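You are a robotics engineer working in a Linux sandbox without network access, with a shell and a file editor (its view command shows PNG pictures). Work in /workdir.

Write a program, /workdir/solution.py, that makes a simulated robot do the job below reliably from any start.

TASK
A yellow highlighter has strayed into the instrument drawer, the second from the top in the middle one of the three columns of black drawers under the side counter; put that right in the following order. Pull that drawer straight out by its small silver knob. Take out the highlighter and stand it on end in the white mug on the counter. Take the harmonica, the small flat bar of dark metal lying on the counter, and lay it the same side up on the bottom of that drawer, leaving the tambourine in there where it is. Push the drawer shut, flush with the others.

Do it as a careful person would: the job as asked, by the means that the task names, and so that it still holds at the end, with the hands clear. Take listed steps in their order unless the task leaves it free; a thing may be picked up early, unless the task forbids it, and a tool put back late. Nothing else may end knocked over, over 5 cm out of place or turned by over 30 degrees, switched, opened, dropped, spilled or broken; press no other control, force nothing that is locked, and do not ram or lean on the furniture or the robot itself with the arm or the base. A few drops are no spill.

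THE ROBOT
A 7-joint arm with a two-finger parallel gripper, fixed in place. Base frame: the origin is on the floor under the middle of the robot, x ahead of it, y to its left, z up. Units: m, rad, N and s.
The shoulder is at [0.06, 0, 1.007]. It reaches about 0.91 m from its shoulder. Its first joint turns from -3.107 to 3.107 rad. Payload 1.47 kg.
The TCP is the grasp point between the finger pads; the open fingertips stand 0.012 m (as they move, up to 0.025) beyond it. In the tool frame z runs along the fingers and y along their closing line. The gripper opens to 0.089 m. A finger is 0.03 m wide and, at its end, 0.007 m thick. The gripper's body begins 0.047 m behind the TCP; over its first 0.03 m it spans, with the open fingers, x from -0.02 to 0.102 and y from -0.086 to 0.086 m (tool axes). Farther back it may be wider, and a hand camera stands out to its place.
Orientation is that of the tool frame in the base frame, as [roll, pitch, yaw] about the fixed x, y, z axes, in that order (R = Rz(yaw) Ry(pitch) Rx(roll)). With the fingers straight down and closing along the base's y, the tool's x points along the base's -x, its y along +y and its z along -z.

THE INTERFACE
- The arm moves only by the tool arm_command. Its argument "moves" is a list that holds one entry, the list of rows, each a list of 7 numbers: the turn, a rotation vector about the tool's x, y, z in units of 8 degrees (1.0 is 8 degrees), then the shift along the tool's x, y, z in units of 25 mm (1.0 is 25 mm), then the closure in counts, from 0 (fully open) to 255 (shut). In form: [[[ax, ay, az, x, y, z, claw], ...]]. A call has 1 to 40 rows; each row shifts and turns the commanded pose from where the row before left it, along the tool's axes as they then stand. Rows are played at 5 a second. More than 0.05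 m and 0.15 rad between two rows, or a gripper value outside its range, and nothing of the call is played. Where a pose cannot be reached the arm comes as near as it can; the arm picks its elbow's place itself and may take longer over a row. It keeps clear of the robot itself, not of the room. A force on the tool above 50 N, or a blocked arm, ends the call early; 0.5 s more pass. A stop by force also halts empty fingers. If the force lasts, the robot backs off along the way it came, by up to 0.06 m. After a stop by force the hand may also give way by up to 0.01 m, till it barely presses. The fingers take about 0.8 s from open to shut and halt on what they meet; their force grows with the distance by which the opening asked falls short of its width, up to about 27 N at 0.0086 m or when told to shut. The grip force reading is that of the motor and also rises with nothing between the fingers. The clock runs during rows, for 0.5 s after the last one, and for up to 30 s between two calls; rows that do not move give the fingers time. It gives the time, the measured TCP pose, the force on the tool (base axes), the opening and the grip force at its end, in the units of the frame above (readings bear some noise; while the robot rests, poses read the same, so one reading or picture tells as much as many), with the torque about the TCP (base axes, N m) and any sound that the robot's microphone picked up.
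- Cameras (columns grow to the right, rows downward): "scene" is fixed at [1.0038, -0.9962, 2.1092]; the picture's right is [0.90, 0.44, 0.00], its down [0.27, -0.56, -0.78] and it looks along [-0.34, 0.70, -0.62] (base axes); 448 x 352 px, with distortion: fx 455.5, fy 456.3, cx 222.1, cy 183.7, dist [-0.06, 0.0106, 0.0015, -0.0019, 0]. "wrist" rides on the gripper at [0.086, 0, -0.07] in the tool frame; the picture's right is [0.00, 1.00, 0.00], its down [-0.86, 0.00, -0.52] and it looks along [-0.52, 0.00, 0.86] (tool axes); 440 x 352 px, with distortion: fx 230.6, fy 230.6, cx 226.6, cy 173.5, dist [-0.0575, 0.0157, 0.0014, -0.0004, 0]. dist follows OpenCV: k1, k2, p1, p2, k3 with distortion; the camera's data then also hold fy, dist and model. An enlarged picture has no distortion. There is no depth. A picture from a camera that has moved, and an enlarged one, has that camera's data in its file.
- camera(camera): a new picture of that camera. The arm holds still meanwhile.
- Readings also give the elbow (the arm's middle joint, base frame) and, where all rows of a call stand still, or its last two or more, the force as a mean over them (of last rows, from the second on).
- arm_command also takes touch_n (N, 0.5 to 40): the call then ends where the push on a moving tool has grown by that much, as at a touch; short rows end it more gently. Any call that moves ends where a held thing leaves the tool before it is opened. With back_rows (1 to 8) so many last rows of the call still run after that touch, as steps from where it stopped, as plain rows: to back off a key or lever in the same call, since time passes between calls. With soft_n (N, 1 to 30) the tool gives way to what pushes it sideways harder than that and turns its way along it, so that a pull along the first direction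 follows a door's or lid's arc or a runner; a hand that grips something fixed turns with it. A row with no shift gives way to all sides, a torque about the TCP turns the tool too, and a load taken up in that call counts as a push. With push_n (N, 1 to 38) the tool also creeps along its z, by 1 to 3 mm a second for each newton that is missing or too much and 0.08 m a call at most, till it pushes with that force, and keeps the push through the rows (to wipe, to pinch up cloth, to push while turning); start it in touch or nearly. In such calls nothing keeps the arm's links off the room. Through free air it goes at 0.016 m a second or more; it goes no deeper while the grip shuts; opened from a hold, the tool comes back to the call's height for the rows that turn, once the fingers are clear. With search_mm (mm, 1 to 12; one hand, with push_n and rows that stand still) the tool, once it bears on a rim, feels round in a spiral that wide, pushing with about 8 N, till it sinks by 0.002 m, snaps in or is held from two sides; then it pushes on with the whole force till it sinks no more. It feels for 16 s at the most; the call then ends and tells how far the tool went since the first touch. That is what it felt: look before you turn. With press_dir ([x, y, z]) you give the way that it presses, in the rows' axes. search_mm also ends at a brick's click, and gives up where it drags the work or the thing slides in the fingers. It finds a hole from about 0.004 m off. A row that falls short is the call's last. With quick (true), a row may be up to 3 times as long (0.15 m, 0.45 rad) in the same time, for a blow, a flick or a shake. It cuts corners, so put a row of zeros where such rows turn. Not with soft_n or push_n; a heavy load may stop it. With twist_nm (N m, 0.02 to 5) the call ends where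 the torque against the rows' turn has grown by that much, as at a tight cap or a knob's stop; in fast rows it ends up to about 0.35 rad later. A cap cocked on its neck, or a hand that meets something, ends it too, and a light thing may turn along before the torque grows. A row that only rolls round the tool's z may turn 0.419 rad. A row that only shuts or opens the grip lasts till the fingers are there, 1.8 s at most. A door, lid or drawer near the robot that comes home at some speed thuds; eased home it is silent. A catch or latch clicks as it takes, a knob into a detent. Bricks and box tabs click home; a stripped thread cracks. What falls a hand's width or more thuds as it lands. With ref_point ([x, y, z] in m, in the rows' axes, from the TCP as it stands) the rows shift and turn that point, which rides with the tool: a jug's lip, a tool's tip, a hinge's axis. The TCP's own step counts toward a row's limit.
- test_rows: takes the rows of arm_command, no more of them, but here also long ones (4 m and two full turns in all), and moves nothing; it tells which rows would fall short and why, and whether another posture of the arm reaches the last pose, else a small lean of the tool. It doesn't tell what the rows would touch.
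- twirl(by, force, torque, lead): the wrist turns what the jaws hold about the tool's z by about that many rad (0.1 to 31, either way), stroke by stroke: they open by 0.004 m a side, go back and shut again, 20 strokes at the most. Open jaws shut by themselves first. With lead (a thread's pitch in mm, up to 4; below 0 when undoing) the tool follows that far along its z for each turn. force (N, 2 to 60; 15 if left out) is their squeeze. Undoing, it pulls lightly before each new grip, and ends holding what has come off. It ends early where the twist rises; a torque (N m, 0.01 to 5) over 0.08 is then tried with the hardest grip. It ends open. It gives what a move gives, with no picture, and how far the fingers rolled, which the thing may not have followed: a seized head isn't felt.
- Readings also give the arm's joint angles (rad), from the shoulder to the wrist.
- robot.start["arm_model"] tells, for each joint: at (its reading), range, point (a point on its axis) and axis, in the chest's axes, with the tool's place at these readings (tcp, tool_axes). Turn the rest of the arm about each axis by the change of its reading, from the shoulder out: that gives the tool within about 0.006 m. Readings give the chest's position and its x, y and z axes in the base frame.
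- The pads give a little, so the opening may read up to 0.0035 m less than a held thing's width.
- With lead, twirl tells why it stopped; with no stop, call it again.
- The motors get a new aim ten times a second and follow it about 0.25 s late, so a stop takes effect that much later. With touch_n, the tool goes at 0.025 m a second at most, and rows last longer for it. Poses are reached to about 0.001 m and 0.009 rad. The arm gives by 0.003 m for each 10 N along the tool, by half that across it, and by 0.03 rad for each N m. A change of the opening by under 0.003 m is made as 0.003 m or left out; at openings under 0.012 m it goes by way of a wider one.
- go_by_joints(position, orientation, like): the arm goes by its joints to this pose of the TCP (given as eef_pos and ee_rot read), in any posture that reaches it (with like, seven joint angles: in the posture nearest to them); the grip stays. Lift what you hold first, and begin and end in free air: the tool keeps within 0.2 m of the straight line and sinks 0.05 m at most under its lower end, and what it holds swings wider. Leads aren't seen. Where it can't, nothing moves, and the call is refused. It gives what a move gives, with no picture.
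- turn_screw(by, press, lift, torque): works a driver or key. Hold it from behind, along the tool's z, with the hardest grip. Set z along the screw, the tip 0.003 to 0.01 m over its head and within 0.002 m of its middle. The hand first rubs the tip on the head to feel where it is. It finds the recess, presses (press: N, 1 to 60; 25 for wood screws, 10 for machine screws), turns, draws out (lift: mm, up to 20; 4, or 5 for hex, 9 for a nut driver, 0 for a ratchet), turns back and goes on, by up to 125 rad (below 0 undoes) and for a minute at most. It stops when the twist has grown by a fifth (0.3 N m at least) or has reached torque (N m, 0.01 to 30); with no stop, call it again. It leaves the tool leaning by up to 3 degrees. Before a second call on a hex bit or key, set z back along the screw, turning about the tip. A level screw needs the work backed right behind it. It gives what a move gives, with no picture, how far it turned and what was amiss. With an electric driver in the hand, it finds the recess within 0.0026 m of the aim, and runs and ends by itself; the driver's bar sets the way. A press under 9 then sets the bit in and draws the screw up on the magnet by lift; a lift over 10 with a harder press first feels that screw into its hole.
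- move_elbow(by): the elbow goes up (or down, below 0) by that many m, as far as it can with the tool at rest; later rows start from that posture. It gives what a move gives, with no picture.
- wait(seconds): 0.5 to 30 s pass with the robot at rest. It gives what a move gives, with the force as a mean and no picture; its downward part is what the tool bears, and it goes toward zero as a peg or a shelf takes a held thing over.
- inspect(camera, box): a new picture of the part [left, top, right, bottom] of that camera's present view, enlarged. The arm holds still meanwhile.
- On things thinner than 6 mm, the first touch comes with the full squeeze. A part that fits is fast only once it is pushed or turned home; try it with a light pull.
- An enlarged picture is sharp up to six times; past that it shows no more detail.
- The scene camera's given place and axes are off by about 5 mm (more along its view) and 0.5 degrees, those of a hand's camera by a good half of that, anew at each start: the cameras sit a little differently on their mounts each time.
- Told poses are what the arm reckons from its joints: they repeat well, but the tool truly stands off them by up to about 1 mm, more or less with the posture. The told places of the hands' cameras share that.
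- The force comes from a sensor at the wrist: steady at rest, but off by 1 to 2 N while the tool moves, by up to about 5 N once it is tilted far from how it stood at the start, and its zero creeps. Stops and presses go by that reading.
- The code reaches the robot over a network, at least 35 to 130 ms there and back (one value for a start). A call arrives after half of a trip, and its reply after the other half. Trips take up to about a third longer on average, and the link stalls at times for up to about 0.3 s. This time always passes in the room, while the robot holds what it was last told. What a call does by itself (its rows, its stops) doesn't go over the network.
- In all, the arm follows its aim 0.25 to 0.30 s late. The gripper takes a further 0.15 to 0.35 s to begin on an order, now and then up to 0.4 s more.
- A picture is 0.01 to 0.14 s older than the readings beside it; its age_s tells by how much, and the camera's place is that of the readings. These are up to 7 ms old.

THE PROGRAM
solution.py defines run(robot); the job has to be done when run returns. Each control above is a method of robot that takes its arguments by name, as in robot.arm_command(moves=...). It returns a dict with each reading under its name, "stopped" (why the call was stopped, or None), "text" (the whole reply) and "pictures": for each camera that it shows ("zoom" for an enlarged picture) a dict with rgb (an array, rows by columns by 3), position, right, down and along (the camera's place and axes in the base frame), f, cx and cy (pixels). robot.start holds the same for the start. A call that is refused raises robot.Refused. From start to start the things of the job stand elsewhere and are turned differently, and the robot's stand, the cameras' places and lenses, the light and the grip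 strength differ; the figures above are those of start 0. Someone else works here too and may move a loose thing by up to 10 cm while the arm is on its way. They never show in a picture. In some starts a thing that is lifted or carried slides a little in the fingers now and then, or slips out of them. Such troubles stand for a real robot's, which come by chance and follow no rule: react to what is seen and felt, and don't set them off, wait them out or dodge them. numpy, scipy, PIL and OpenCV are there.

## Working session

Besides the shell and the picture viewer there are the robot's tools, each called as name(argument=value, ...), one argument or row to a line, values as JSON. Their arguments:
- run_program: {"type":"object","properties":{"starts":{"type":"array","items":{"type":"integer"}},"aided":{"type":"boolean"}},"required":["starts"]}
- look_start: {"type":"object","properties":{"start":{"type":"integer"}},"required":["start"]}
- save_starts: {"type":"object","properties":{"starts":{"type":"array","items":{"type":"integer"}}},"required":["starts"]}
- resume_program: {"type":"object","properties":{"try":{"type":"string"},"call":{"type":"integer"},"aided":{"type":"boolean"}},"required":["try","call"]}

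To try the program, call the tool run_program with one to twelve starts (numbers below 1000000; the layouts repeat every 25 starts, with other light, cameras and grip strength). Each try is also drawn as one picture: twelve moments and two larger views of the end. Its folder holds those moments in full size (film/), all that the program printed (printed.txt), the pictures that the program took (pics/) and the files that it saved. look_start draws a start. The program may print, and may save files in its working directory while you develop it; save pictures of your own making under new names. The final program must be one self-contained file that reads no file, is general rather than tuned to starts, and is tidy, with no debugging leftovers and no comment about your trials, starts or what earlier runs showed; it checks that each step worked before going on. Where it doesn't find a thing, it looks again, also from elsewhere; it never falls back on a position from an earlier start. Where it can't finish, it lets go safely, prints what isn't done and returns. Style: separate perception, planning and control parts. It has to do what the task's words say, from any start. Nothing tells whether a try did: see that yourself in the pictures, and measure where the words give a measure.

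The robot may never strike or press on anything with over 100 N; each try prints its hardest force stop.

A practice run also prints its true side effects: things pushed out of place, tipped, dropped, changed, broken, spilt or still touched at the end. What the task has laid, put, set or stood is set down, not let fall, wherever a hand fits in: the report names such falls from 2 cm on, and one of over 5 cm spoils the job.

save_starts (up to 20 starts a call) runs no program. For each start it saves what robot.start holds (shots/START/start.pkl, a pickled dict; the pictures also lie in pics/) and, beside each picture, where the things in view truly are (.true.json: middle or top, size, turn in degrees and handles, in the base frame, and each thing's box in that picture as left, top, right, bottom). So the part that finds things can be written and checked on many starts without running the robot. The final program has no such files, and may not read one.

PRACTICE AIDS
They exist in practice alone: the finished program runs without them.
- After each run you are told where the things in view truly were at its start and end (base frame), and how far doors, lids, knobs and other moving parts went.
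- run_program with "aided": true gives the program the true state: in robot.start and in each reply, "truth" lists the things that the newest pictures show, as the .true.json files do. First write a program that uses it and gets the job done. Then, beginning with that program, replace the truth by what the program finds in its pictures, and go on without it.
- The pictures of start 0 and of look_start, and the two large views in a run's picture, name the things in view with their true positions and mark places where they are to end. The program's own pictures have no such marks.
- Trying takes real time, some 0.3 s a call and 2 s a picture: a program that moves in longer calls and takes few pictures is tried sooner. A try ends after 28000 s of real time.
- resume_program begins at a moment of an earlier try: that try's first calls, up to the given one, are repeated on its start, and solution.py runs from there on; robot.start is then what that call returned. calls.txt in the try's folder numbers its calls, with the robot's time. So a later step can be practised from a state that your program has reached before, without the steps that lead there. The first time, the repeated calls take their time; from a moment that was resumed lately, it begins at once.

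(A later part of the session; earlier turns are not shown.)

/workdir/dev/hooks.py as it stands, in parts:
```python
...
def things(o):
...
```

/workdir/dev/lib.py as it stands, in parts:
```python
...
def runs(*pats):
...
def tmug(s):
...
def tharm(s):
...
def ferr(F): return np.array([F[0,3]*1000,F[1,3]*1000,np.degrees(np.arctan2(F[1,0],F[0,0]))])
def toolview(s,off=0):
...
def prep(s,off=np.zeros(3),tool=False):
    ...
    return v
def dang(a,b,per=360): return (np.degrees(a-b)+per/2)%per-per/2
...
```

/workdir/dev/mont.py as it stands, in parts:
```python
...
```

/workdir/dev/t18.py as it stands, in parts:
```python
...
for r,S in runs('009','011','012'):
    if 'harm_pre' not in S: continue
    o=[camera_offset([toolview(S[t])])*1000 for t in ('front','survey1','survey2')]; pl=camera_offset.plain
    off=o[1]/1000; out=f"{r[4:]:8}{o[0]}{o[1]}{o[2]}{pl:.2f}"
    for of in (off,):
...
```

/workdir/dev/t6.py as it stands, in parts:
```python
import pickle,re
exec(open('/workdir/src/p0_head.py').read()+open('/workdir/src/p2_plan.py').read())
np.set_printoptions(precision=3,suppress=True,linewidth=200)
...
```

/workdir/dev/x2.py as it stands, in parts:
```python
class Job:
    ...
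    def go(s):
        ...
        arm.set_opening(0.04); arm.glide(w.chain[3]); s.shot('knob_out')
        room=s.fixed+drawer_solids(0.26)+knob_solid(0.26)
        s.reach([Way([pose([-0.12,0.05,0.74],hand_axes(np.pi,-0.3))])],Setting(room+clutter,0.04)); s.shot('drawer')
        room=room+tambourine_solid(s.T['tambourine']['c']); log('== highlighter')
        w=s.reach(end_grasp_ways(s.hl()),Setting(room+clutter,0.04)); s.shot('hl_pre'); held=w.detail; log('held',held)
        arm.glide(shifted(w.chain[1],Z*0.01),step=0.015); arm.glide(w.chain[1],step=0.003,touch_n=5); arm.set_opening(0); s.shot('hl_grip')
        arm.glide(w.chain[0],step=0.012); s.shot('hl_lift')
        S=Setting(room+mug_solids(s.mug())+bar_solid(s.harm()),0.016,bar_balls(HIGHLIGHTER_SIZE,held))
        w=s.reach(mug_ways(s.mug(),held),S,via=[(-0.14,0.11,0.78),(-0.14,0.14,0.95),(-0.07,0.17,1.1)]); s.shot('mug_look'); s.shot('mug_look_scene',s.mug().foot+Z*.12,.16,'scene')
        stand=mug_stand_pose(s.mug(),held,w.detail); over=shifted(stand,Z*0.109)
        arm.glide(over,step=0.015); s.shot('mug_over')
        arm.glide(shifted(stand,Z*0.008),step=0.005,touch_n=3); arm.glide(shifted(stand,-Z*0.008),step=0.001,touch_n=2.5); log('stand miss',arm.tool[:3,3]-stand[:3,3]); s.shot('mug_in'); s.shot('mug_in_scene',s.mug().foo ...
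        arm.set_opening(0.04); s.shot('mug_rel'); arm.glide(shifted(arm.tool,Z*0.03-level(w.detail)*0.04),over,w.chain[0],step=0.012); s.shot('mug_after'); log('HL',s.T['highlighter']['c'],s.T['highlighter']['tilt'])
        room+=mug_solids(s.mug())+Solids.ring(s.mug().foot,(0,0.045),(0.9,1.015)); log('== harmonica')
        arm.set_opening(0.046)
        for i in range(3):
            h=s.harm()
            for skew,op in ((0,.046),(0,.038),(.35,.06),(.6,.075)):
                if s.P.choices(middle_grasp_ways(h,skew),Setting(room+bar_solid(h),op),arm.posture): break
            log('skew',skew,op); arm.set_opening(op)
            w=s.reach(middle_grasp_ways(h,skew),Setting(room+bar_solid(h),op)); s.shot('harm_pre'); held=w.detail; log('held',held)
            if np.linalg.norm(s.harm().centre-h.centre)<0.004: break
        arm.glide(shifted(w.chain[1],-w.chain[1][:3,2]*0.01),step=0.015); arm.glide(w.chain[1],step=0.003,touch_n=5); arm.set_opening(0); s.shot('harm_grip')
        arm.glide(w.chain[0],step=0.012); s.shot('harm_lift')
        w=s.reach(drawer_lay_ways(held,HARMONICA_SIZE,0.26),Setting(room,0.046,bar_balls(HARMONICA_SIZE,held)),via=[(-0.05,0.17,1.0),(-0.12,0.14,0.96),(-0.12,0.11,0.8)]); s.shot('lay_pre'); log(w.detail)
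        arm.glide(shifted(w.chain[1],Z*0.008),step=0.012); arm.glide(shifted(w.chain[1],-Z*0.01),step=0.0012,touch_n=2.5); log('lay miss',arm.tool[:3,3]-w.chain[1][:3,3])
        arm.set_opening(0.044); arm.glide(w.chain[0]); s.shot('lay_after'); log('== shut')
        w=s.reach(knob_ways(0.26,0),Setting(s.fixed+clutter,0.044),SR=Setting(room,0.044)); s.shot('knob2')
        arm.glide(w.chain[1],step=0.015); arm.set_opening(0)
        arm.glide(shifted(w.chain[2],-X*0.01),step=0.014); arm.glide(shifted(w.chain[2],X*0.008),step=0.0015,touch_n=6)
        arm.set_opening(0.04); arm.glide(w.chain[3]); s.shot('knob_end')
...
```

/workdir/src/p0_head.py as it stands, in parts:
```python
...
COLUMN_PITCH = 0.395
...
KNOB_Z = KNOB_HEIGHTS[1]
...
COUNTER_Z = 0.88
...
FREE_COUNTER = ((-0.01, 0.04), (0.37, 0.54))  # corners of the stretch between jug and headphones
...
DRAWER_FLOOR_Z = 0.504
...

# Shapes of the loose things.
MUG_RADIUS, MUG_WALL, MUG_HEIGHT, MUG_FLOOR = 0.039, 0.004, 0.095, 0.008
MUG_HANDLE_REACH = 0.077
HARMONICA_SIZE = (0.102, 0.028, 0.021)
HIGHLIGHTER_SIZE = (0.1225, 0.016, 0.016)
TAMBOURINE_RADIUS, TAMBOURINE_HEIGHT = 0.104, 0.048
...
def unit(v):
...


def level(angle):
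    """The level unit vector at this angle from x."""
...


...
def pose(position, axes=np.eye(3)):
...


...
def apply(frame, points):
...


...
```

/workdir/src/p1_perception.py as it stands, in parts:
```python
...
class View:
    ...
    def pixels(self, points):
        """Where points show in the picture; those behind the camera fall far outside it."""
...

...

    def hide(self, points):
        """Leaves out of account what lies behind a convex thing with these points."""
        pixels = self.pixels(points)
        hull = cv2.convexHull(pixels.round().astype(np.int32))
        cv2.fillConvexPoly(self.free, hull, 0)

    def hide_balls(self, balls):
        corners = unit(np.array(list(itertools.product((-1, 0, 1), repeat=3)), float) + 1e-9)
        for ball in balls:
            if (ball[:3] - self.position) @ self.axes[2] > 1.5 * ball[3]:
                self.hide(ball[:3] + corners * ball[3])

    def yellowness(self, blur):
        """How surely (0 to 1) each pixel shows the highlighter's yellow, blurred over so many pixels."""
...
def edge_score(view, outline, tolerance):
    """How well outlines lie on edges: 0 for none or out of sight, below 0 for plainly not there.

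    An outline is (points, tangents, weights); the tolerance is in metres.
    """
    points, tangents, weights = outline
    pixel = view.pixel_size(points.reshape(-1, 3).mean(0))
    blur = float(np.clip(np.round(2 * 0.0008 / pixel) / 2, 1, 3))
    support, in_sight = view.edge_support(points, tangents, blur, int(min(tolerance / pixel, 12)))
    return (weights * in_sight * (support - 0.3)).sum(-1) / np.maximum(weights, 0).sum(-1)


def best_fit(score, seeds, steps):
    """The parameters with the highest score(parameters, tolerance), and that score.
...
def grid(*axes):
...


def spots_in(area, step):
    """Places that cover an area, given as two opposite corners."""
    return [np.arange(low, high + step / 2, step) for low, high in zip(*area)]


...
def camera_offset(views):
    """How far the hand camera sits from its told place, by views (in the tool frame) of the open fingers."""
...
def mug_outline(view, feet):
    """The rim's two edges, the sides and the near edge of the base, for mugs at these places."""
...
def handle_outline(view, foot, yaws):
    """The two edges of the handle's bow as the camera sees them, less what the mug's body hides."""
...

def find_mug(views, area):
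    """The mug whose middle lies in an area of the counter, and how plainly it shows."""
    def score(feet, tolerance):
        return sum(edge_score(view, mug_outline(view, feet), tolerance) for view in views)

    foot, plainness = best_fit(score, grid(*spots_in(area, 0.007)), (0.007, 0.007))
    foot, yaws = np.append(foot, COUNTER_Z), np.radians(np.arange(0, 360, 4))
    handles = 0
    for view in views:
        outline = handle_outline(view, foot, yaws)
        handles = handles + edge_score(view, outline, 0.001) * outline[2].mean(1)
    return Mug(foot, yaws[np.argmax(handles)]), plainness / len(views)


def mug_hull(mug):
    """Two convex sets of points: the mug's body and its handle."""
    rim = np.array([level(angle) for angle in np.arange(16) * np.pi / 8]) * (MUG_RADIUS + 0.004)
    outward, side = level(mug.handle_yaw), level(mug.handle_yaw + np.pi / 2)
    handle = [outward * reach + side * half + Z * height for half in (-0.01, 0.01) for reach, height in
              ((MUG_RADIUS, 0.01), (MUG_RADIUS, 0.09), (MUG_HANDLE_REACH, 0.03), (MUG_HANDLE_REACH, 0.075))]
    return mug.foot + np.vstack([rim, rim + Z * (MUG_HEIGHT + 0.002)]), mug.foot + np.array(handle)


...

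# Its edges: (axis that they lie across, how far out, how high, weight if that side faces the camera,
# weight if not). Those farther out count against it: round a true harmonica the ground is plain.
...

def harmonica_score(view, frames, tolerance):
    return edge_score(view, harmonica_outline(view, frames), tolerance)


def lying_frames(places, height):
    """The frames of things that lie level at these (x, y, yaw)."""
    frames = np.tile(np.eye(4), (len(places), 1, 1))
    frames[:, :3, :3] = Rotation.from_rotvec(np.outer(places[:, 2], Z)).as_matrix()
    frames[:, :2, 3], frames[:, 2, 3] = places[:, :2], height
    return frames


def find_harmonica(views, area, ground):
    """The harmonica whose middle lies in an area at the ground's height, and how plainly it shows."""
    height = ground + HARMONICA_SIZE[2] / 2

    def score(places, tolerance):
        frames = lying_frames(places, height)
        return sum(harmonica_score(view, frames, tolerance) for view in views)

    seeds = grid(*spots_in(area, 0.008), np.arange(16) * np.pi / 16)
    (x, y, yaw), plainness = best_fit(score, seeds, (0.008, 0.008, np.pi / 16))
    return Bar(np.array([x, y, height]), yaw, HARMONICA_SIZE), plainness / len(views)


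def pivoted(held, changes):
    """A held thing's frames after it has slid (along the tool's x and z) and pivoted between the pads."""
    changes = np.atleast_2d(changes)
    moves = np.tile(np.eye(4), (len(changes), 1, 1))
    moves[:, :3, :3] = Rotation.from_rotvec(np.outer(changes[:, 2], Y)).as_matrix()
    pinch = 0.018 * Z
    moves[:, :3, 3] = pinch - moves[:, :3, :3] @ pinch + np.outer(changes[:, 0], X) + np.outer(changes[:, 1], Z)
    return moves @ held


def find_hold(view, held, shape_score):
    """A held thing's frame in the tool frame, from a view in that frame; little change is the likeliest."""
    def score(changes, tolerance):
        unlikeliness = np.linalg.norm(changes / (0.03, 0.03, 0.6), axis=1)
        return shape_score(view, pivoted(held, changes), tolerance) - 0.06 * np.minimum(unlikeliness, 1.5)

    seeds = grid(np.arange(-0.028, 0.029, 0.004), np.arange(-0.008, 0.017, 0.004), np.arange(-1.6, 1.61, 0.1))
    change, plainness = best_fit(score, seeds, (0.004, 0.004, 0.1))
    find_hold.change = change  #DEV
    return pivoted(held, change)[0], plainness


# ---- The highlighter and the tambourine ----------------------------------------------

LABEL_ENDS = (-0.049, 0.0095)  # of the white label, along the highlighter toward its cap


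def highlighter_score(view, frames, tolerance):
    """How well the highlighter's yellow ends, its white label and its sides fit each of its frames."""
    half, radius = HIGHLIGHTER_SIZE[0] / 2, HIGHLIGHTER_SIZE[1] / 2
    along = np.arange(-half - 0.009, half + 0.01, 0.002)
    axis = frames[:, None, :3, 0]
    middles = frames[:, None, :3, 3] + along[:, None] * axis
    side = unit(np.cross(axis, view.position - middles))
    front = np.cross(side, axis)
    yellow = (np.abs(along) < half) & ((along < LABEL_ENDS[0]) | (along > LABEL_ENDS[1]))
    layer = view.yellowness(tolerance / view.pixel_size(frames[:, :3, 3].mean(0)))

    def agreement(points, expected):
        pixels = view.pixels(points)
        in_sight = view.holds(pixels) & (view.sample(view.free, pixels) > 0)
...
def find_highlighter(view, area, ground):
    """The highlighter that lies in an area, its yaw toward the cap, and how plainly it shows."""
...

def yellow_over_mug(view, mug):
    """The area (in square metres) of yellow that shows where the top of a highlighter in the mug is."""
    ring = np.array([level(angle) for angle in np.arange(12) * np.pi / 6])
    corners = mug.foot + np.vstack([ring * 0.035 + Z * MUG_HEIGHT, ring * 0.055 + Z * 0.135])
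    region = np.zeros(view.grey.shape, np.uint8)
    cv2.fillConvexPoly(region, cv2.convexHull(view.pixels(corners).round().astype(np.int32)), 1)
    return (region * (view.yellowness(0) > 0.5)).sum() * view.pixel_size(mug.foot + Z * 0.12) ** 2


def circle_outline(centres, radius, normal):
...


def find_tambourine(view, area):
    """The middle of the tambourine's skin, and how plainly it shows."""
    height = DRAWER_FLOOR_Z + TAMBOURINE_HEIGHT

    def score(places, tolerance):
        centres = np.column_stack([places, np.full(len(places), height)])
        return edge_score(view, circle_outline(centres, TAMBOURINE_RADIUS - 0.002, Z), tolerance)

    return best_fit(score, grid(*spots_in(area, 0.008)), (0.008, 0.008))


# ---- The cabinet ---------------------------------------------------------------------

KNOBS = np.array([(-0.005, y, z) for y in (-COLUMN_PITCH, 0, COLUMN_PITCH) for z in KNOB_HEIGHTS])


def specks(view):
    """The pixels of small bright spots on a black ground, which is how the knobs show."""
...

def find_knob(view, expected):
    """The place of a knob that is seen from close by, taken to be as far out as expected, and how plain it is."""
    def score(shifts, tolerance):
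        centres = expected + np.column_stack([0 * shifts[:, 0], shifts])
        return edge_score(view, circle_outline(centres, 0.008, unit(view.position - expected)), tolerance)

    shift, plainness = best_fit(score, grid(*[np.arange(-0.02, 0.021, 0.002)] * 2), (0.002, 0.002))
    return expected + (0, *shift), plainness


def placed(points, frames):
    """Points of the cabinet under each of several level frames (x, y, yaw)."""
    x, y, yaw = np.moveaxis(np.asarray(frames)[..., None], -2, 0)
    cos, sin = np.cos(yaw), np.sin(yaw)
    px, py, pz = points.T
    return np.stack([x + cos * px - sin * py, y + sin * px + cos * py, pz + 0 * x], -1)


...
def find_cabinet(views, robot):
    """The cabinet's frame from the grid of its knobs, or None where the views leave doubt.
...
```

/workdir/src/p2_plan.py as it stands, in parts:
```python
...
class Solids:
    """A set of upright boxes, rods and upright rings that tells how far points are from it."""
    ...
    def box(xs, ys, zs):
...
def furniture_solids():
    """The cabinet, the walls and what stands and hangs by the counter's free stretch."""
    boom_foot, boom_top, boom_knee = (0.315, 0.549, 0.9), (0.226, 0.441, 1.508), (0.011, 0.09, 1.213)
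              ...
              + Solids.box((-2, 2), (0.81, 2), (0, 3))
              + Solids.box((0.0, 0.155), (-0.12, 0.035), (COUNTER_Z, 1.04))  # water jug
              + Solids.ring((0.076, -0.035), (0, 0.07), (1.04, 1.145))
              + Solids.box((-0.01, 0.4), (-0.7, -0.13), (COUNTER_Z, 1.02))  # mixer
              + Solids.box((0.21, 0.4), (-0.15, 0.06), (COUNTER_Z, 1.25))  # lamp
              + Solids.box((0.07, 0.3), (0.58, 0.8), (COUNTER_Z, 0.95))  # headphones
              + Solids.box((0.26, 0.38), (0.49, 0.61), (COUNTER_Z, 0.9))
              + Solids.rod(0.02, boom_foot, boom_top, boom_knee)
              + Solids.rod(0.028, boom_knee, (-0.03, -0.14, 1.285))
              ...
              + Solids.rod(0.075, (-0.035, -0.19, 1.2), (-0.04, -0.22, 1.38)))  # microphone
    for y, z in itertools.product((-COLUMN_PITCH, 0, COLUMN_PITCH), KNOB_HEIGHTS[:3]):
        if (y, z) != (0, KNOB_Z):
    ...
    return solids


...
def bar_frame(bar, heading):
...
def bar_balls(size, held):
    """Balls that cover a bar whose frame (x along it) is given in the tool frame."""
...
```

```bash
cd /workdir; python3 - <<'E'
h=open('src/p0_head.py').read()
h=h.replace('''
# Shapes of the loose things.''','''COUNTER_THINGS = (  # boxes round what stands beside that stretch, as spans along x, y and z
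    ((0.0, 0.155), (-0.12, 0.035), (COUNTER_Z, 1.04)),  # water jug
    ((-0.01, 0.4), (-0.7, -0.13), (COUNTER_Z, 1.02)),  # mixer
    ((0.21, 0.4), (-0.15, 0.06), (COUNTER_Z, 1.25)),  # lamp
    ((0.07, 0.3), (0.58, 0.8), (COUNTER_Z, 0.95)),  # headphones
    ((0.26, 0.38), (0.49, 0.61), (COUNTER_Z, 0.9)),  # foot of the microphone's boom
)

# Shapes of the loose things.''')
open('src/p0_head.py','w').write(h)
s=open('src/p2_plan.py').read()
import re
for pat in ("              + Solids.box((0.0, 0.155), (-0.12, 0.035), (COUNTER_Z, 1.04))  # water jug\n","              + Solids.box((-0.01, 0.4), (-0.7, -0.13), (COUNTER_Z, 1.02))  # mixer\n","              + Solids.box((0.21, 0.4), (-0.15, 0.06), (COUNTER_Z, 1.25))  # lamp\n","              + Solids.box((0.07, 0.3), (0.58, 0.8), (COUNTER_Z, 0.95))  # headphones\n","              + Solids.box((0.26, 0.38), (0.49, 0.61), (COUNTER_Z, 0.9))\n"):
    assert pat in s; s=s.replace(pat,'')
s=s.replace("(0, 0.07), (1.04, 1.145))\n","(0, 0.07), (1.04, 1.145))  # neck of the jug\n")
s=s.replace("    for y, z in itertools.product((-COLUMN_PITCH","    for spans in COUNTER_THINGS:\n        solids += Solids.box(*spans)\n    for y, z in itertools.product((-COLUMN_PITCH")
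open('src/p2_plan.py','w').write(s)
E
cat > dev/t19.py <<'E'
from lib import *
def hideall(v,m=None):
    for sp in COUNTER_THINGS: v.hide(grid(*sp))
    if m:
        for hull in mug_hull(m): v.hide(hull)
    return v
for r,S in runs('009','011','012'):
    if 'lay_pre' not in S: continue
    t0=time.time(); off=camera_offset([toolview(S['front'])]); out=f"{r[4:]:8}"
    F=find_cabinet([prep(S['front'],off)],S['front']['base'][:3,3]); out+=f"cab{ferr(F)}"
    c,p=find_tambourine(prep(S['drawer'],off),((-.12,-.08),(.08,.08))); out+=f" tam{(c-(-.026,-.06))*1000}{p:.2f}/{best_fit.rival:.2f}"
    b,p=find_highlighter(prep(S['drawer'],off),((-.2,-.17),(.05,.17)),DRAWER_FLOOR_Z); out+=f" hl {p:.2f}/{best_fit.rival:.2f}"
    held=np.linalg.inv(S['hl_grip']['tool'])@pose((-.07525,.091,.512))
    for tag in ('hl_lift','mug_look'):
        H,p=find_hold(prep(S[tag],off,True),held,highlighter_score); out+=f" {find_hold.change*(1000,1000,57.3)}{p:.2f}"
    s=S['mug_look']; v=hideall(prep(s,off)); b=bar_balls(HIGHLIGHTER_SIZE,s['tool']@H); v.hide_balls(b+(0,0,0,.002)); m0=tmug(s); m,p=find_mug([v],FREE_COUNTER); out+=f" mug{(m.foot-m0.foot)[:2]*1000}{dang(m.handle_yaw,m0.handle_yaw):.0f} {p:.2f}/{best_fit.rival:.2f}"
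    out+=f" yel {yellow_over_mug(prep(S['mug_after'],off),m0)*1e6:.0f}/{yellow_over_mug(prep(S['survey1'],off),m0)*1e6:.0f}\n     "
    for tag in ('survey1','survey2','harm_pre'):
        h0=tharm(S[tag]); h,p=find_harmonica([hideall(prep(S[tag],off),m0)],FREE_COUNTER,COUNTER_Z); out+=f" H{np.linalg.norm(h.centre-h0.centre)*1000:.0f} {p:.2f}/{best_fit.rival:.2f}"
    h0=tharm(S['harm_grip']); held=np.linalg.inv(S['harm_grip']['tool'])@bar_frame(h0,h0.yaw)
    for tag in ('harm_lift','lay_pre'):
        H,p=find_hold(prep(S[tag],off,True),held,harmonica_score); out+=f" {find_hold.change*(1000,1000,57.3)}{p:.2f}"
    h0=tharm(S['lay_after']); v=prep(S['lay_after'],off); v.hide(np.vstack([circle_outline(np.array([[*c,z]]),.115,Z)[0][0] for z in (.504,.552)]))
    h,p=find_harmonica([v],((-.19,-.16),(.05,.16)),DRAWER_FLOOR_Z); out+=f" laid{np.linalg.norm(h.centre-h0.centre)*1000:.0f} {p:.2f}/{best_fit.rival:.2f}"
    print(out.replace('  ',' '),round(time.time()-t0,1))
E
cd dev; python3 t19.py | grep -v '^   cab.*\] $' | sed -E 's/^   cab \[\[[^]]*\]\] [0-9.]+ [0-9.]+ \[[0-9]+\] //'
```

```text
start1 cab[-1.1 1.9 -0. ] tam[1.4 1.6]0.20/-0.08 hl 0.97/0.46 [-7. 26.2 15.7]0.58 [-2.2 -3.3 -7.2]0.58 mug[-1.1 2.3]-4 0.15/-0.01 yel 284/0
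   H3 0.34/0.16 H1 0.47/0.21 H1 0.52/0.25 [ 1.5 -6.  4.6]0.42 [ 1.5 -0.7 -6.1]0.59 laid1 0.41/0.15 11.9
start0 cab[ 2.1 -1.4 -0. ] tam[-12.  2.5]0.19/-0.04 hl 0.96/0.47 [-4.5 3. -3.3]0.75 [-4.5 3.5 -3.6]0.51 mug[0. 0.]-3 0.14/-0.01 yel 283/0
   H1 0.37/0.21 H11 0.24/0.16 H1 0.42/0.20 [-0.8 -2.  0. ]0.32 [ -0.5  6. -16.2]0.50 laid1 0.48/0.25 11.9
start2 cab[ 2.6 0.7 -0.2] tam[-12.  1.5]0.20/-0.05 hl 0.96/0.47 [-4.  1.8 -1.9]0.77 [-5.1 3.3 -2.2]0.68 mug[-0.1 1.3]-3 0.18/-0.01 yel 286/0
   H3 0.33/0.21 H21 0.32/0.23 H2 0.29/0.22 [ 4. 17. 15.8]0.51 [16. 13. 18.6]0.32 laid4 0.28/0.10 12.0
start3 cab[ 2.4 -0.4 -0.3] tam[-12.5  3. ]0.19/-0.07 hl 0.94/0.44 [-3.3 2.3 -4. ]0.76 [-1.5 -2.8 -9.8]0.64 mug[2.4 0.6]-67 0.17/-0.02 yel 241/0
   H2 0.38/0.16 H13 0.25/0.13 H2 0.31/0.25 [-7.3 13.5 0.7]0.39 [-5. 10.7 1.8]0.40 laid1 0.28/0.10 12.4
start35 cab[-0.5 -1.  0.1] tam[-2.5 -6. ]0.19/-0.09 hl 1.00/0.49 [-2.8 2.1 -0.4]0.78 [-3.5 3.8 -3.1]0.62 mug[-0.9 -1.1]7 0.19/-0.02 yel 282/0
   H1 0.41/0.06 H1 0.43/0.03 H0 0.43/0.22 [-3.8 2.3 -2.2]0.42 [-4.  2. -2.9]0.53 laid1 0.54/0.25 11.2
start36 cab[ 1.1 -5.6 -0.1] tam[-0.5 6. ]0.18/-0.10 hl 0.98/0.51 [-3.5 1.8 -7.9]0.60 [-6.  5.3 0. ]0.50 mug[-0.5 -1.1]4 0.15/-0.00 yel 290/0
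   H226 0.20/0.20 H6 0.28/0.16 H1 0.42/0.18 [-2.5 18.5 6.1]0.40 [ 2.2 -1.5 -11.5]0.45 laid2 0.56/0.22 10.5
start5 cab[-0.6 -2.2 -0.2] tam[-5. -4.5]0.20/-0.06 hl 0.94/0.49 [-4. -1.2 -1.8]0.54 [-1. -1.5 8.1]0.42 mug[-2.1 0.4]-97 0.12/0.01 yel 266/0
   H2 0.27/0.21 H4 0.40/0.15 H0 0.40/0.19 [-0.5 -0.5 1.8]0.36 [-2.5 -0. -2.1]0.57 laid2 0.51/0.29 12.2
start6 cab[ 1.2 -1.5 0.6] tam[0. 5.5]0.16/-0.08 hl 0.98/0.46 [-4.7 2.5 -1.9]0.78 [-4.  2.5 -2.2]0.74 mug[-2.1 1.7]-117 0.16/0.02 yel 270/0
   H2 0.38/0.16 H5 0.34/0.14 H2 0.38/0.27 [ 8. 18.5 28. ]0.43 [10. 16.2 28.3]0.37 laid2 0.30/0.19 14.2
start8 cab[ 1.8 -2.1 -0.1] tam[-2.  7.5]0.19/-0.07 hl 0.96/0.45 [-9.3 5.8 2.4]0.74 [-4.7 3.7 -1.9]0.73 mug[-0.7 -0.5]4 0.13/0.02 yel 314/0
   H2 0.37/0.18 H1 0.36/0.14 H3 0.34/0.21 [21. 19.2 34.7]0.35 [ 3. 14. 11.5]0.40 laid14 0.32/0.13 11.8
start34 cab[-0.5 -0.5 0.3] tam[2.6 2. ]0.17/-0.08 hl 0.99/0.48 [-3.8 2.5 -2.5]0.75 [-5.5 4.5 -2.2]0.76 mug[-1.5 0.1]5 0.19/0.01 yel 287/0
   H1 0.22/0.14 H24 0.24/0.10 H1 0.36/0.19 [21.3 23. 82. ]0.44 [-2.5 4.3 -2.2]0.47 laid1 0.49/0.22 18.4
start37 cab[-1.8 0.3 0.2] tam[-3.5 -5.5]0.18/-0.07 hl 0.98/0.45 [-4.  2.2 -0.7]0.77 [-4.  5.8 -1.1]0.63 mug[-0.  0.8]66 0.17/-0.00 yel 287/0
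   H2 0.32/0.10 H3 0.29/0.16 H3 0.31/0.16 [ 3.2 22.5 19.7]0.47 [11. 17.2 17.9]0.36 laid1 0.30/0.12 11.0
start38 cab[ 0.9 0.4 -0.1] tam[-4. -5.]0.19/-0.10 hl 0.96/0.46 [-5.  4.5 -2.9]0.51 [-5.  6.8 -5.4]0.58 mug[-0.6 1.1]155 0.20/0.05 yel 295/0
   H1 0.39/0.13 H2 0.27/0.12 H1 0.43/0.21 [ 2.8  5. -20.4]0.48 [ 7.  -7.8 -22.5]0.46 laid1 0.55/0.22 13.0
start39 cab[-0.8 -1.3 0.1] tam[-11.  3.]0.18/-0.07 hl 0.95/0.45 [-3.  2.8 -2.9]0.77 [-0.5 3.5 -0.8]0.57 mug[-0.8 -0.7]-3 0.17/0.01 yel 285/0
   H2 0.33/0.10 H24 0.20/0.13 H3 0.42/0.19 [ 1.8  5.2 -17.9]0.33 [ 2.2 -3.  0. ]0.45 laid1 0.43/0.17 12.6
```

```bash
cd /workdir; python3 - <<'E'
s=open('src/p1_perception.py').read()
a=s.index("def pivoted("); b=s.index("# ---- The highlighter and")
s=s[:a]+s[b:]
s=s.replace('''def yellow_over_mug(''','''def pivoted(held, changes):
    """A held thing's frames after it has slid (along the tool's x and z) and pivoted between the pads."""
    changes = np.atleast_2d(changes)
    moves = np.tile(np.eye(4), (len(changes), 1, 1))
    moves[:, :3, :3] = Rotation.from_rotvec(np.outer(changes[:, 2], Y)).as_matrix()
    pinch = 0.02 * Z
    moves[:, :3, 3] = pinch - moves[:, :3, :3] @ pinch + np.outer(changes[:, 0], X) + np.outer(changes[:, 1], Z)
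    return moves @ held


def find_held_highlighter(view, held):
    """The held highlighter's frame, from a view in the tool frame; None if the view fits none.

    The camera looks along the gap between the pads, so each row of the picture cuts across the
    highlighter. The width of yellow in it tells which part that is and how far away.
    """
    half, radius = HIGHLIGHTER_SIZE[0] / 2, HIGHLIGHTER_SIZE[1] / 2
    rows, middle = np.arange(2, view.size[1] - 2, 2), int(view.pixels(0.02 * Z)[0])
    rays = view.rays(np.column_stack([np.full(len(rows), middle), rows]))
    pixel_angles = np.linalg.norm(view.rays(np.column_stack([np.full(len(rows), middle + 1), rows])) - rays, axis=1)
    widths = view.yellowness(0)[rows, middle - 40:middle + 41].sum(1) * pixel_angles

    def misfit(changes, ramp):
        frames = pivoted(held, changes)
        eye = np.einsum("nab,na->nb", frames[:, :3, :3], view.position - frames[:, :3, 3])
        sight = rays @ frames[:, :3, :3]
        closing = np.maximum(1e-3, -sight[..., 2] * np.sign(eye[:, 2:]))
        reach = np.abs(eye[:, 2:]) / closing
        on_axis, on_skin = (eye[:, :1] + (reach - depth / closing) * sight[..., 0] for depth in (0, radius))
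        inside = np.minimum(half - np.minimum(np.abs(on_axis), np.abs(on_skin)),
                            np.maximum(LABEL_ENDS[0] - on_skin, on_skin - LABEL_ENDS[1]))
        expected = np.clip(0.5 + inside / (0.001 + 2 * ramp), 0, 1) * 2 * radius / np.maximum(reach, 0.02)
        return np.sqrt(np.abs(expected - widths) + 0.002).mean(1) - np.sqrt(0.002)

    def score(changes, tolerance):
        return -misfit(changes, tolerance) - 0.004 * np.linalg.norm(changes / (0.01, 0.01, 0.2), axis=1) ** 0.7

    seeds = grid(np.arange(-0.03, 0.031, 0.003), np.arange(-0.009, 0.013, 0.003), np.arange(-1.5, 1.51, 0.06))
    change, _ = best_fit(score, seeds, (0.003, 0.003, 0.06))
    find_held_highlighter.last = change, misfit(change, 0)[0]  #DEV
    return pivoted(held, change)[0] if misfit(change, 0)[0] < 0.09 else None


def yellow_over_mug(''')
open('src/p1_perception.py','w').write(s)
E
cat > dev/t20.py <<'E'
from lib import *
TV=[]
for r,S in runs('009','011','012'):
    if 'mug_over' not in S: continue
    t0=time.time(); off=camera_offset([toolview(S['front'])]); out=f"{r[4:]:8}"
    held=np.linalg.inv(S['hl_grip']['tool'])@pose((-.07525,.091,.512)); TV.append(prep(S['drawer'],off))
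    for tag in ('hl_grip','hl_lift','mug_look','mug_over'):
        H=find_held_highlighter(toolview(S[tag],off),held); c,p=find_held_highlighter.last; out+=f" {c*(1000,1000,57.3)}{p:.3f}"
    H=find_held_highlighter(toolview(S['mug_look'],off),pivoted(held,np.array([.008,-.004,.3]))[0]); out+=f" tip {(apply(H,X*.06)-apply(held,X*.06))*1000}"
    find_held_highlighter(toolview(S['mug_in'],off),held); out+=f" none {find_held_highlighter.last[1]:.3f}"
    print(out.replace('  ',' '),round(time.time()-t0,1))
R=[(np.mean([edge_score(v,circle_outline(np.array([[-.026+dx,-.06+dy,z]]),rad,Z),0)[0] for v in TV[:6]]),rad,z,dx,dy) for rad in np.arange(.088,.106,.001) for z in (.548,.552,.556) for dx in (-.002,0,.002) for dy in (-.002,0,.002)]
print([np.round(x,3).tolist() for x in sorted(R)[::-1][:4]])
E
cd dev; python3 t20.py
```

```text
start1  [ 1.5 -2.1 3.2]0.033 [ 0.7 -1.1 1.1]0.029 [0.4 2.6 3. ]0.021 [-0.6 1.7 1.3]0.025 tip [ 0.9 -0. -3.1] none 0.000 1.0
start0  [ 1.1 -2.1 2.3]0.027 [0.7 0. 1.9]0.024 [-0.6 3.4 2.2]0.022 [-0.6 2.6 0.7]0.022 tip [-0.1 -0. -0.6] none 0.000 1.0
start2  [ 1. -2.5 2.3]0.032 [-0.2 -1.3 0.4]0.032 [-0.4 0.2 -0.4]0.025 [-1.5 2.4 0.2]0.022 tip [-0.3 -0.  0.3] none 0.000 0.8
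start3  [ 1.7 -2.3 3. ]0.034 [ 1.1 -1.5 1.7]0.030 [0.4 0.8 0.7]0.021 [-0.4 2.6 0.4]0.024 tip [ 0.5 -0. -1.1] none 0.000 1.4
start34 [ 1.5 -1.  2.1]0.037 [ 1.7 -0.4 2.4]0.026 [-0.  0.8 1.3]0.019 [-0.8 2.4 1.1]0.021 tip [ 0.2 -0. -1.5] none 0.000 1.5
start35 [ 2.1 -2.1 2.8]0.037 [ 1.5 -1.1 3. ]0.029 [0.7 2.2 2.3]0.022 [-0.4 2.8 1.1]0.021 tip [ 1. -0. -2.] none 0.000 1.4
start36 [ 1.9 -2.8 3.4]0.039 [ 1.3 -2.1 3.2]0.035 [0.7 0.9 3.2]0.024 [0.2 0.9 2.3]0.025 tip [ 1.1 0. -5. ] none 0.000 1.4
start5  [ 0.9 -3.2 3.4]0.030 [-0.6 -2.1 1.1]0.025 [-0.4 -0. -0.4]0.019 [ 0.4 0.9 -1.9]0.022 tip [-0.5 0.  0.7] none 0.002 1.4
start6  [ 0.9 -1.7 2.4]0.034 [-0.2 0.  1.5]0.030 [-0.2 0.4 0.2]0.023 [-0.6 0.2 -0.2]0.031 tip [-0.  0. -0.7] none 0.000 1.4
start8  [ 1.5 -1.9 2.6]0.038 [ 1.1 -1.5 2.3]0.029 [-0.4 1.5 2.1]0.019 [-0.8 1.3 0.4]0.021 tip [-0.1 -0. -2.4] none 0.000 0.8
start34 [ 2.2 -2.2 4.1]0.031 [ 1.1 -0.2 2.1]0.025 [-0.6 1.3 1.7]0.019 [-0.6 -0. -0.5]0.026 tip [-0.3 -0. -1.7] none 0.000 0.8
start37 [ 1.5 -2.2 4.1]0.037 [ 0.7 -1.5 3.2]0.028 [0.4 2.6 2.3]0.019 [-0.9 2.3 1.7]0.020 tip [ 1.1 0. -1.6] none 0.003 0.8
start38 [ 2.2 -2.6 3.9]0.040 [ 0.9 -0.2 2.8]0.037 [0.6 2.4 2.8]0.020 [0.6 1.1 1.7]0.023 tip [ 1.1 0. -3.1] none 0.002 0.8
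start39 [ 1.7 -1.3 2.8]0.031 [ 1.1 -0.3 1.3]0.026 [-0.  2.9 1.3]0.021 [-0.6 4.1 0.9]0.020 tip [0.2 0. 0.1] none 0.000 0.8
[[0.361, 0.099, 0.548, -0.002, 0.0], [0.359, 0.099, 0.548, -0.002, -0.002], [0.356, 0.098, 0.548, -0.002, 0.0], [0.347, 0.098, 0.548, -0.002, -0.002]]
```

```bash
cd /workdir; python3 - <<'E'
s=open('src/p1_perception.py').read()
def rep(a,b):
    global s
    assert a in s,a
    s=s.replace(a,b)
rep('''        pixels = self.pixels(points)
        hull = cv2.convexHull(pixels.round().astype(np.int32))
        cv2.fillConvexPoly(self.free, hull, 0)
''','''        self.free[self.region(points)] = 0
''')
rep('''    def hide(self, points):''','''    def region(self, points):
        """The pixels that a convex thing with these points covers."""
        covered = np.zeros(self.grey.shape, np.uint8)
        points = points[(points - self.position) @ self.axes[2] > 0.02]
        if len(points):
            cv2.fillConvexPoly(covered, cv2.convexHull(self.pixels(points).round().astype(np.int32)), 1)
        return covered > 0

    def hide(self, points):''')
rep('''        for ball in balls:
            if (ball[:3] - self.position) @ self.axes[2] > 1.5 * ball[3]:
                self.hide(ball[:3] + corners * ball[3])
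''','''        for ball in balls:
            self.hide(ball[:3] + corners * ball[3])
''')
rep('''    region = np.zeros(view.grey.shape, np.uint8)
    cv2.fillConvexPoly(region, cv2.convexHull(view.pixels(corners).round().astype(np.int32)), 1)
    return (region * (view.yellowness(0) > 0.5)).sum() * view''','''    return (view.yellowness(0)[view.region(corners)] > 0.5).sum() * view''')
rep('''    height = DRAWER_FLOOR_Z + TAMBOURINE_HEIGHT

''','''    height, radius = DRAWER_FLOOR_Z + TAMBOURINE_HEIGHT - 0.004, TAMBOURINE_RADIUS - 0.005

''')
rep("circle_outline(centres, TAMBOURINE_RADIUS - 0.002, Z)","circle_outline(centres, radius, Z)")
rep('''(0.008, 0.008))


# ---- The cabinet''','''(0.008, 0.008))


def tambourine_hull(centre):
    rim = np.array([level(angle) for angle in np.arange(24) * np.pi / 12]) * (TAMBOURINE_RADIUS + 0.008)
    return np.append(centre, DRAWER_FLOOR_Z) + np.vstack([rim, rim + Z * TAMBOURINE_HEIGHT])


# ---- The cabinet''')
rep('''    widths = view.yellowness(0)[rows, middle - 40:middle + 41].sum(1) * pixel_angles
''','''    widths = view.yellowness(0)[rows, middle - 40:middle + 41].sum(1) * pixel_angles
    if (widths > 0.05).sum() < 12:
        return None
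''')
rep("[0] < 0.09 else None","[0] < 0.06 else None")
# harmonica edges: what lies beyond the ends counts against it
a=s.index("# Its edges: (axis"); b=s.index("def harmonica_score(")
s=s[:a]+'''# Its edges: (axis that they lie across, how far out, how high, places along them, weight if that side
# faces the camera, weight if not). Edges round it and past its ends count against it.
ACROSS, ALONG, PAST = np.linspace(-0.009, 0.009, 4), np.linspace(-0.04, 0.04, 9), (-0.07, -0.061, 0.061, 0.07)
HARMONICA_EDGES = (
    (0, 0.049, 0.006, ACROSS, 1.5, 1.5), (0, 0.051, -0.005, ACROSS, 1.0, 0), (0, 0.063, 0.0, ACROSS, -0.8, -0.8),
    (1, 0.0135, 0.005, ALONG, 1.0, 0), (1, 0.0135, -0.005, ALONG, 0.7, 0), (1, 0.0115, 0.009, ALONG, 0, 1.0),
    (1, 0.022, -0.01, ALONG, -0.4, 0), (1, 0.022, 0.009, ALONG, 0, -0.4),
    (1, 0.0135, 0.003, PAST, -1.5, 0), (1, 0.0115, 0.009, PAST, 0, -1.5),
)


def harmonica_outline(view, frames):
    """The edges of the covers and of the comb between them, for each of the harmonica's frames."""
    eye = np.einsum("nab,na->nb", frames[:, :3, :3], view.position - frames[:, :3, 3])
    points, tangents, weights = [], [], []
    for (axis, out, height, spread, near, far), sign in itertools.product(HARMONICA_EDGES, (-1, 1)):
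        normal, tangent = sign * np.eye(3)[axis], np.eye(3)[1 - axis]
        facing = np.clip((eye @ normal - HARMONICA_SIZE[axis] / 2) / eye[:, 2].clip(0.01) / 0.2, 0, 1)
        points.append(normal * out + Z * height + np.outer(spread, tangent))
        tangents.append(np.tile(tangent, (len(spread), 1)))
        weights.append(np.outer(far + facing * (near - far), np.ones(len(spread))))
    rotations = frames[:, :3, :3].transpose(0, 2, 1)
    return (np.vstack(points) @ rotations + frames[:, None, :3, 3], np.vstack(tangents) @ rotations,
            np.hstack(weights))


'''+s[s.index("def lying_frames("):]
rep("def find_harmonica(views, area, ground):","def find_harmonica(view, area, ground):")
rep('''        frames = lying_frames(places, height)
        return sum(harmonica_score(view, frames, tolerance) for view in views)
''','''        return edge_score(view, harmonica_outline(view, lying_frames(places, height)), tolerance)
''')
rep("HARMONICA_SIZE), plainness / len(views)","HARMONICA_SIZE), plainness")
rep('''    return (weights * in_sight * (support - 0.3)).sum(-1) / np.maximum(weights, 0).sum(-1)''','''    return (in_sight * (weights * support - 0.3 * np.maximum(weights, 0))).sum(-1) / np.maximum(weights, 0).sum(-1)''')
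a=s.index("def find_mug("); b=s.index("def mug_hull(")
s=s[:a]+'''def find_mug(view, area):
    """The middle of the base of the mug that stands in an area of the counter, and how plainly it shows."""
    place, plainness = best_fit(lambda feet, tolerance: edge_score(view, mug_outline(view, feet), tolerance),
                                grid(*spots_in(area, 0.007)), (0.007, 0.007))
    return np.append(place, COUNTER_Z), plainness


def find_handle(views, foot):
    """The yaw of the mug's handle: where it shows best, or where the body hides it."""
    yaws, scores = np.radians(np.arange(0, 360, 3)), 0
    for view in views:
        outline = handle_outline(view, foot, yaws)
        scores = scores + edge_score(view, outline, 0.001) * outline[2].mean(1)
    find_handle.best = scores.max()  #DEV
    return yaws[np.argmax(ndimage.gaussian_filter1d(scores, 1, mode="wrap"))]


'''+s[b:]
a=s.index("def find_knob("); b=s.index("def placed(")
s=s[:a]+'''def find_knob(view, out):
    """The place of the drawer's knob, seen from close by, and how plainly it shows."""
    expected = np.array([-out, 0, KNOB_Z])

    def score(shifts, tolerance):
        outline = circle_outline(expected + shifts + KNOB_CROWN, 0.008, unit(view.position - expected))
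        return edge_score(view, outline, tolerance) - 2 * np.abs(shifts[:, 0]) - 20 * np.abs(shifts[:, 2])

    seeds = grid(np.arange(-0.04, 0.041, 0.004), np.arange(-0.02, 0.021, 0.002), [0])
    shift, plainness = best_fit(score, seeds[:, [1, 0, 2]][:, [1, 0, 2]], (0.002, 0.002, 0.002))
    return expected + shift, plainness


'''+s[b:]
rep("expected + shifts + KNOB_CROWN","expected + shifts")
rep("seeds[:, [1, 0, 2]][:, [1, 0, 2]]","seeds")
rep('''def spots_in(area, step):''','''def around(place, reach):
    """The square area that reaches so far round a place."""
    return place[:2] - reach, place[:2] + reach


def spots_in(area, step):''')
open('src/p1_perception.py','w').write(s)
E
cat > dev/t21.py <<'E'
from lib import *
def hideall(v,m=None):
    for sp in COUNTER_THINGS: v.hide(grid(*[np.linspace(*x,4) for x in sp]))
    if m:
        for hull in mug_hull(m): v.hide(hull)
    return v
for r,S in runs('009','011','012'):
    if 'lay_pre' not in S: continue
    t0=time.time(); off=camera_offset([toolview(S['front'])]); out=f"{r[4:]:8}"
    c,p=find_tambourine(prep(S['drawer'],off),((-.12,-.08),(.08,.08))); out+=f" tam{np.linalg.norm(c-(-.026,-.06))*1000:.0f} {p:.2f}"
    for tag,o in (('knob',0),('knob2',.26),('knob2',.24)):
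        k,p=find_knob(prep(S[tag],off),o); out+=f" k{(k-(-(.26 if o else 0),0,KNOB_Z))[:2]*1000}{p:.2f}"
    m0=tmug(S['s1mug']); V=[prep(S[t],off) for t in ('s1mug','s2mug')]; f,p=find_mug(V[0],around(m0.foot,.015)); out+=f" mug {p:.2f} han {dang(find_handle(V[:1],f),m0.handle_yaw):.0f} {find_handle.best:.2f} {dang(find_handle(V,f),m0.handle_yaw):.0f} {find_handle.best:.2f}"
    for tag in ('survey1','s1harm','survey2','s2harm','harm_pre'):
        h0=tharm(S[tag]); h,p=find_harmonica(hideall(prep(S[tag],off),m0),FREE_COUNTER if tag[0]!='s' or tag[1]=='u' else around(h0.centre,.04),COUNTER_Z); out+=f" H{np.linalg.norm(h.centre-h0.centre)*1000:.0f} {p:.2f}/{best_fit.rival:.2f}".replace('0.','.')
    h0=tharm(S['lay_after']); v=prep(S['lay_after'],off); v.hide(tambourine_hull(c))
    h,p=find_harmonica(v,((-.19,-.16),(.05,.16)),DRAWER_FLOOR_Z); out+=f" laid{np.linalg.norm(h.centre-h0.centre)*1000:.0f} {p:.2f}/{best_fit.rival:.2f}"
    print(out.replace('  ',' '))
E
cd dev; python3 t21.py
```

```text
start1  tam4 0.51 k[0.4 0.4]0.56 k[ 1.8 -0. ]0.56 k[10.4 0.1]0.54 mug 0.32 han -4 0.21 -4 0.35 H3 .26/.06 H3 .34/.09 H1 .34/.07 H2 .37/.09 H1 .36/.06 laid1 0.29/0.09
start0  tam5 0.53 k[5.1 0.4]0.56 k[5.7 0.1]0.57 k[9.7 0.1]0.56 mug 0.32 han -2 0.07 -2 0.11 H1 .26/.02 H0 .36/-.03 H5 .13/.09 H2 .32/-.03 H1 .22/.16 laid2 0.35/0.07
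start2  tam6 0.54 k[-0.  1.2]0.56 k[2.5 0.5]0.49 k[2.9 0.5]0.46 mug 0.24 han -3 0.32 -3 0.14 H3 .24/.03 H3 .35/-.08 H21 .19/.05 H1 .34/-.06 H3 .12/.10 laid4 0.17/0.07
start3  tam6 0.54 k[-0.  0.1]0.56 k[-0.1 -0.1]0.56 k[-0.3 -0.1]0.52 mug 0.28 han 34 0.06 -2 0.06 H2 .27/.03 H3 .35/-.04 H2 .15/.08 H3 .24/-.04 H195 .20/.16 laid1 0.20/0.05
start35 tam3 0.51 k[-2.4 -0.1]0.55 k[-2.9 -0.6]0.57 k[-2.9 -0.6]0.53 mug 0.32 han 4 0.22 4 0.47 H1 .29/.06 H1 .37/-.03 H1 .31/.07 H2 .40/.02 H0 .29/.11 laid1 0.40/0.08
start36 tam5 0.52 k[ 6.6 -1.1]0.56 k[-0.3 -1.9]0.58 k[13.9 -1.9]0.54 mug 0.24 han -154 0.08 -1 0.19 H8 .06/.01 H4 .16/.01 H6 .18/.09 H2 .26/.05 H1 .27/.13 laid2 0.40/0.09
start5  tam7 0.51 k[-1.4 0.4]0.57 k[-0. -0.]0.57 k[ 0.4 -0. ]0.53 mug 0.28 han -2 0.28 -2 0.31 H2 .17/.06 H1 .38/.01 H4 .29/.11 H4 .35/-.00 H0 .25/.10 laid2 0.36/0.14
start6  tam4 0.53 k[-3.1 0.1]0.56 k[-1. -0.5]0.58 k[-1. -0.5]0.54 mug 0.26 han -1 0.24 -1 0.33 H3 .27/.05 H4 .36/-.12 H5 .25/.08 H4 .33/-.02 H2 .23/.20 laid2 0.22/0.06
start8  tam4 0.51 k[-1.  0.5]0.55 k[-2.5 -0.1]0.57 k[-2.6 -0.1]0.53 mug 0.31 han 173 0.03 167 0.08 H2 .26/.04 H2 .31/-1.00 H1 .27/.07 H3 .35/-.07 H3 .19/.16 laid14 0.23/0.06
start34 tam3 0.53 k[-2.6 -0.2]0.52 k[-2.4 0.3]0.57 k[-2.5 0.3]0.53 mug 0.33 han 114 0.07 3 0.28 H2 .15/.08 H3 .19/.02 H2 .16/.07 H3 .25/-1.00 H1 .22/.15 laid1 0.28/0.12
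start37 tam6 0.51 k[-0. -0.]0.55 k[-1. -0.9]0.57 k[-1. -0.9]0.53 mug 0.31 han -5 0.17 -5 0.30 H2 .21/.04 H2 .30/-.04 H5 .17/.05 H1 .38/-.00 H2 .17/.05 laid1 0.19/0.07
start38 tam5 0.56 k[-2.4 -0. ]0.52 k[-2.8 -1.6]0.53 k[-2.8 -1.6]0.49 mug 0.28 han 32 0.03 -4 0.05 H1 .28/.06 H0 .32/-.00 H2 .18/.04 H0 .23/.04 H1 .31/.17 laid1 0.40/0.14
start39 tam5 0.53 k[-0. -0.4]0.55 k[-0. -0.4]0.56 k[ 3.7 -0.5]0.52 mug 0.33 han -1 0.08 -1 0.27 H2 .23/.01 H2 .31/-.04 H228 .08/.07 H2 .21/-.04 H1 .25/.14 laid1 0.28/0.10
```

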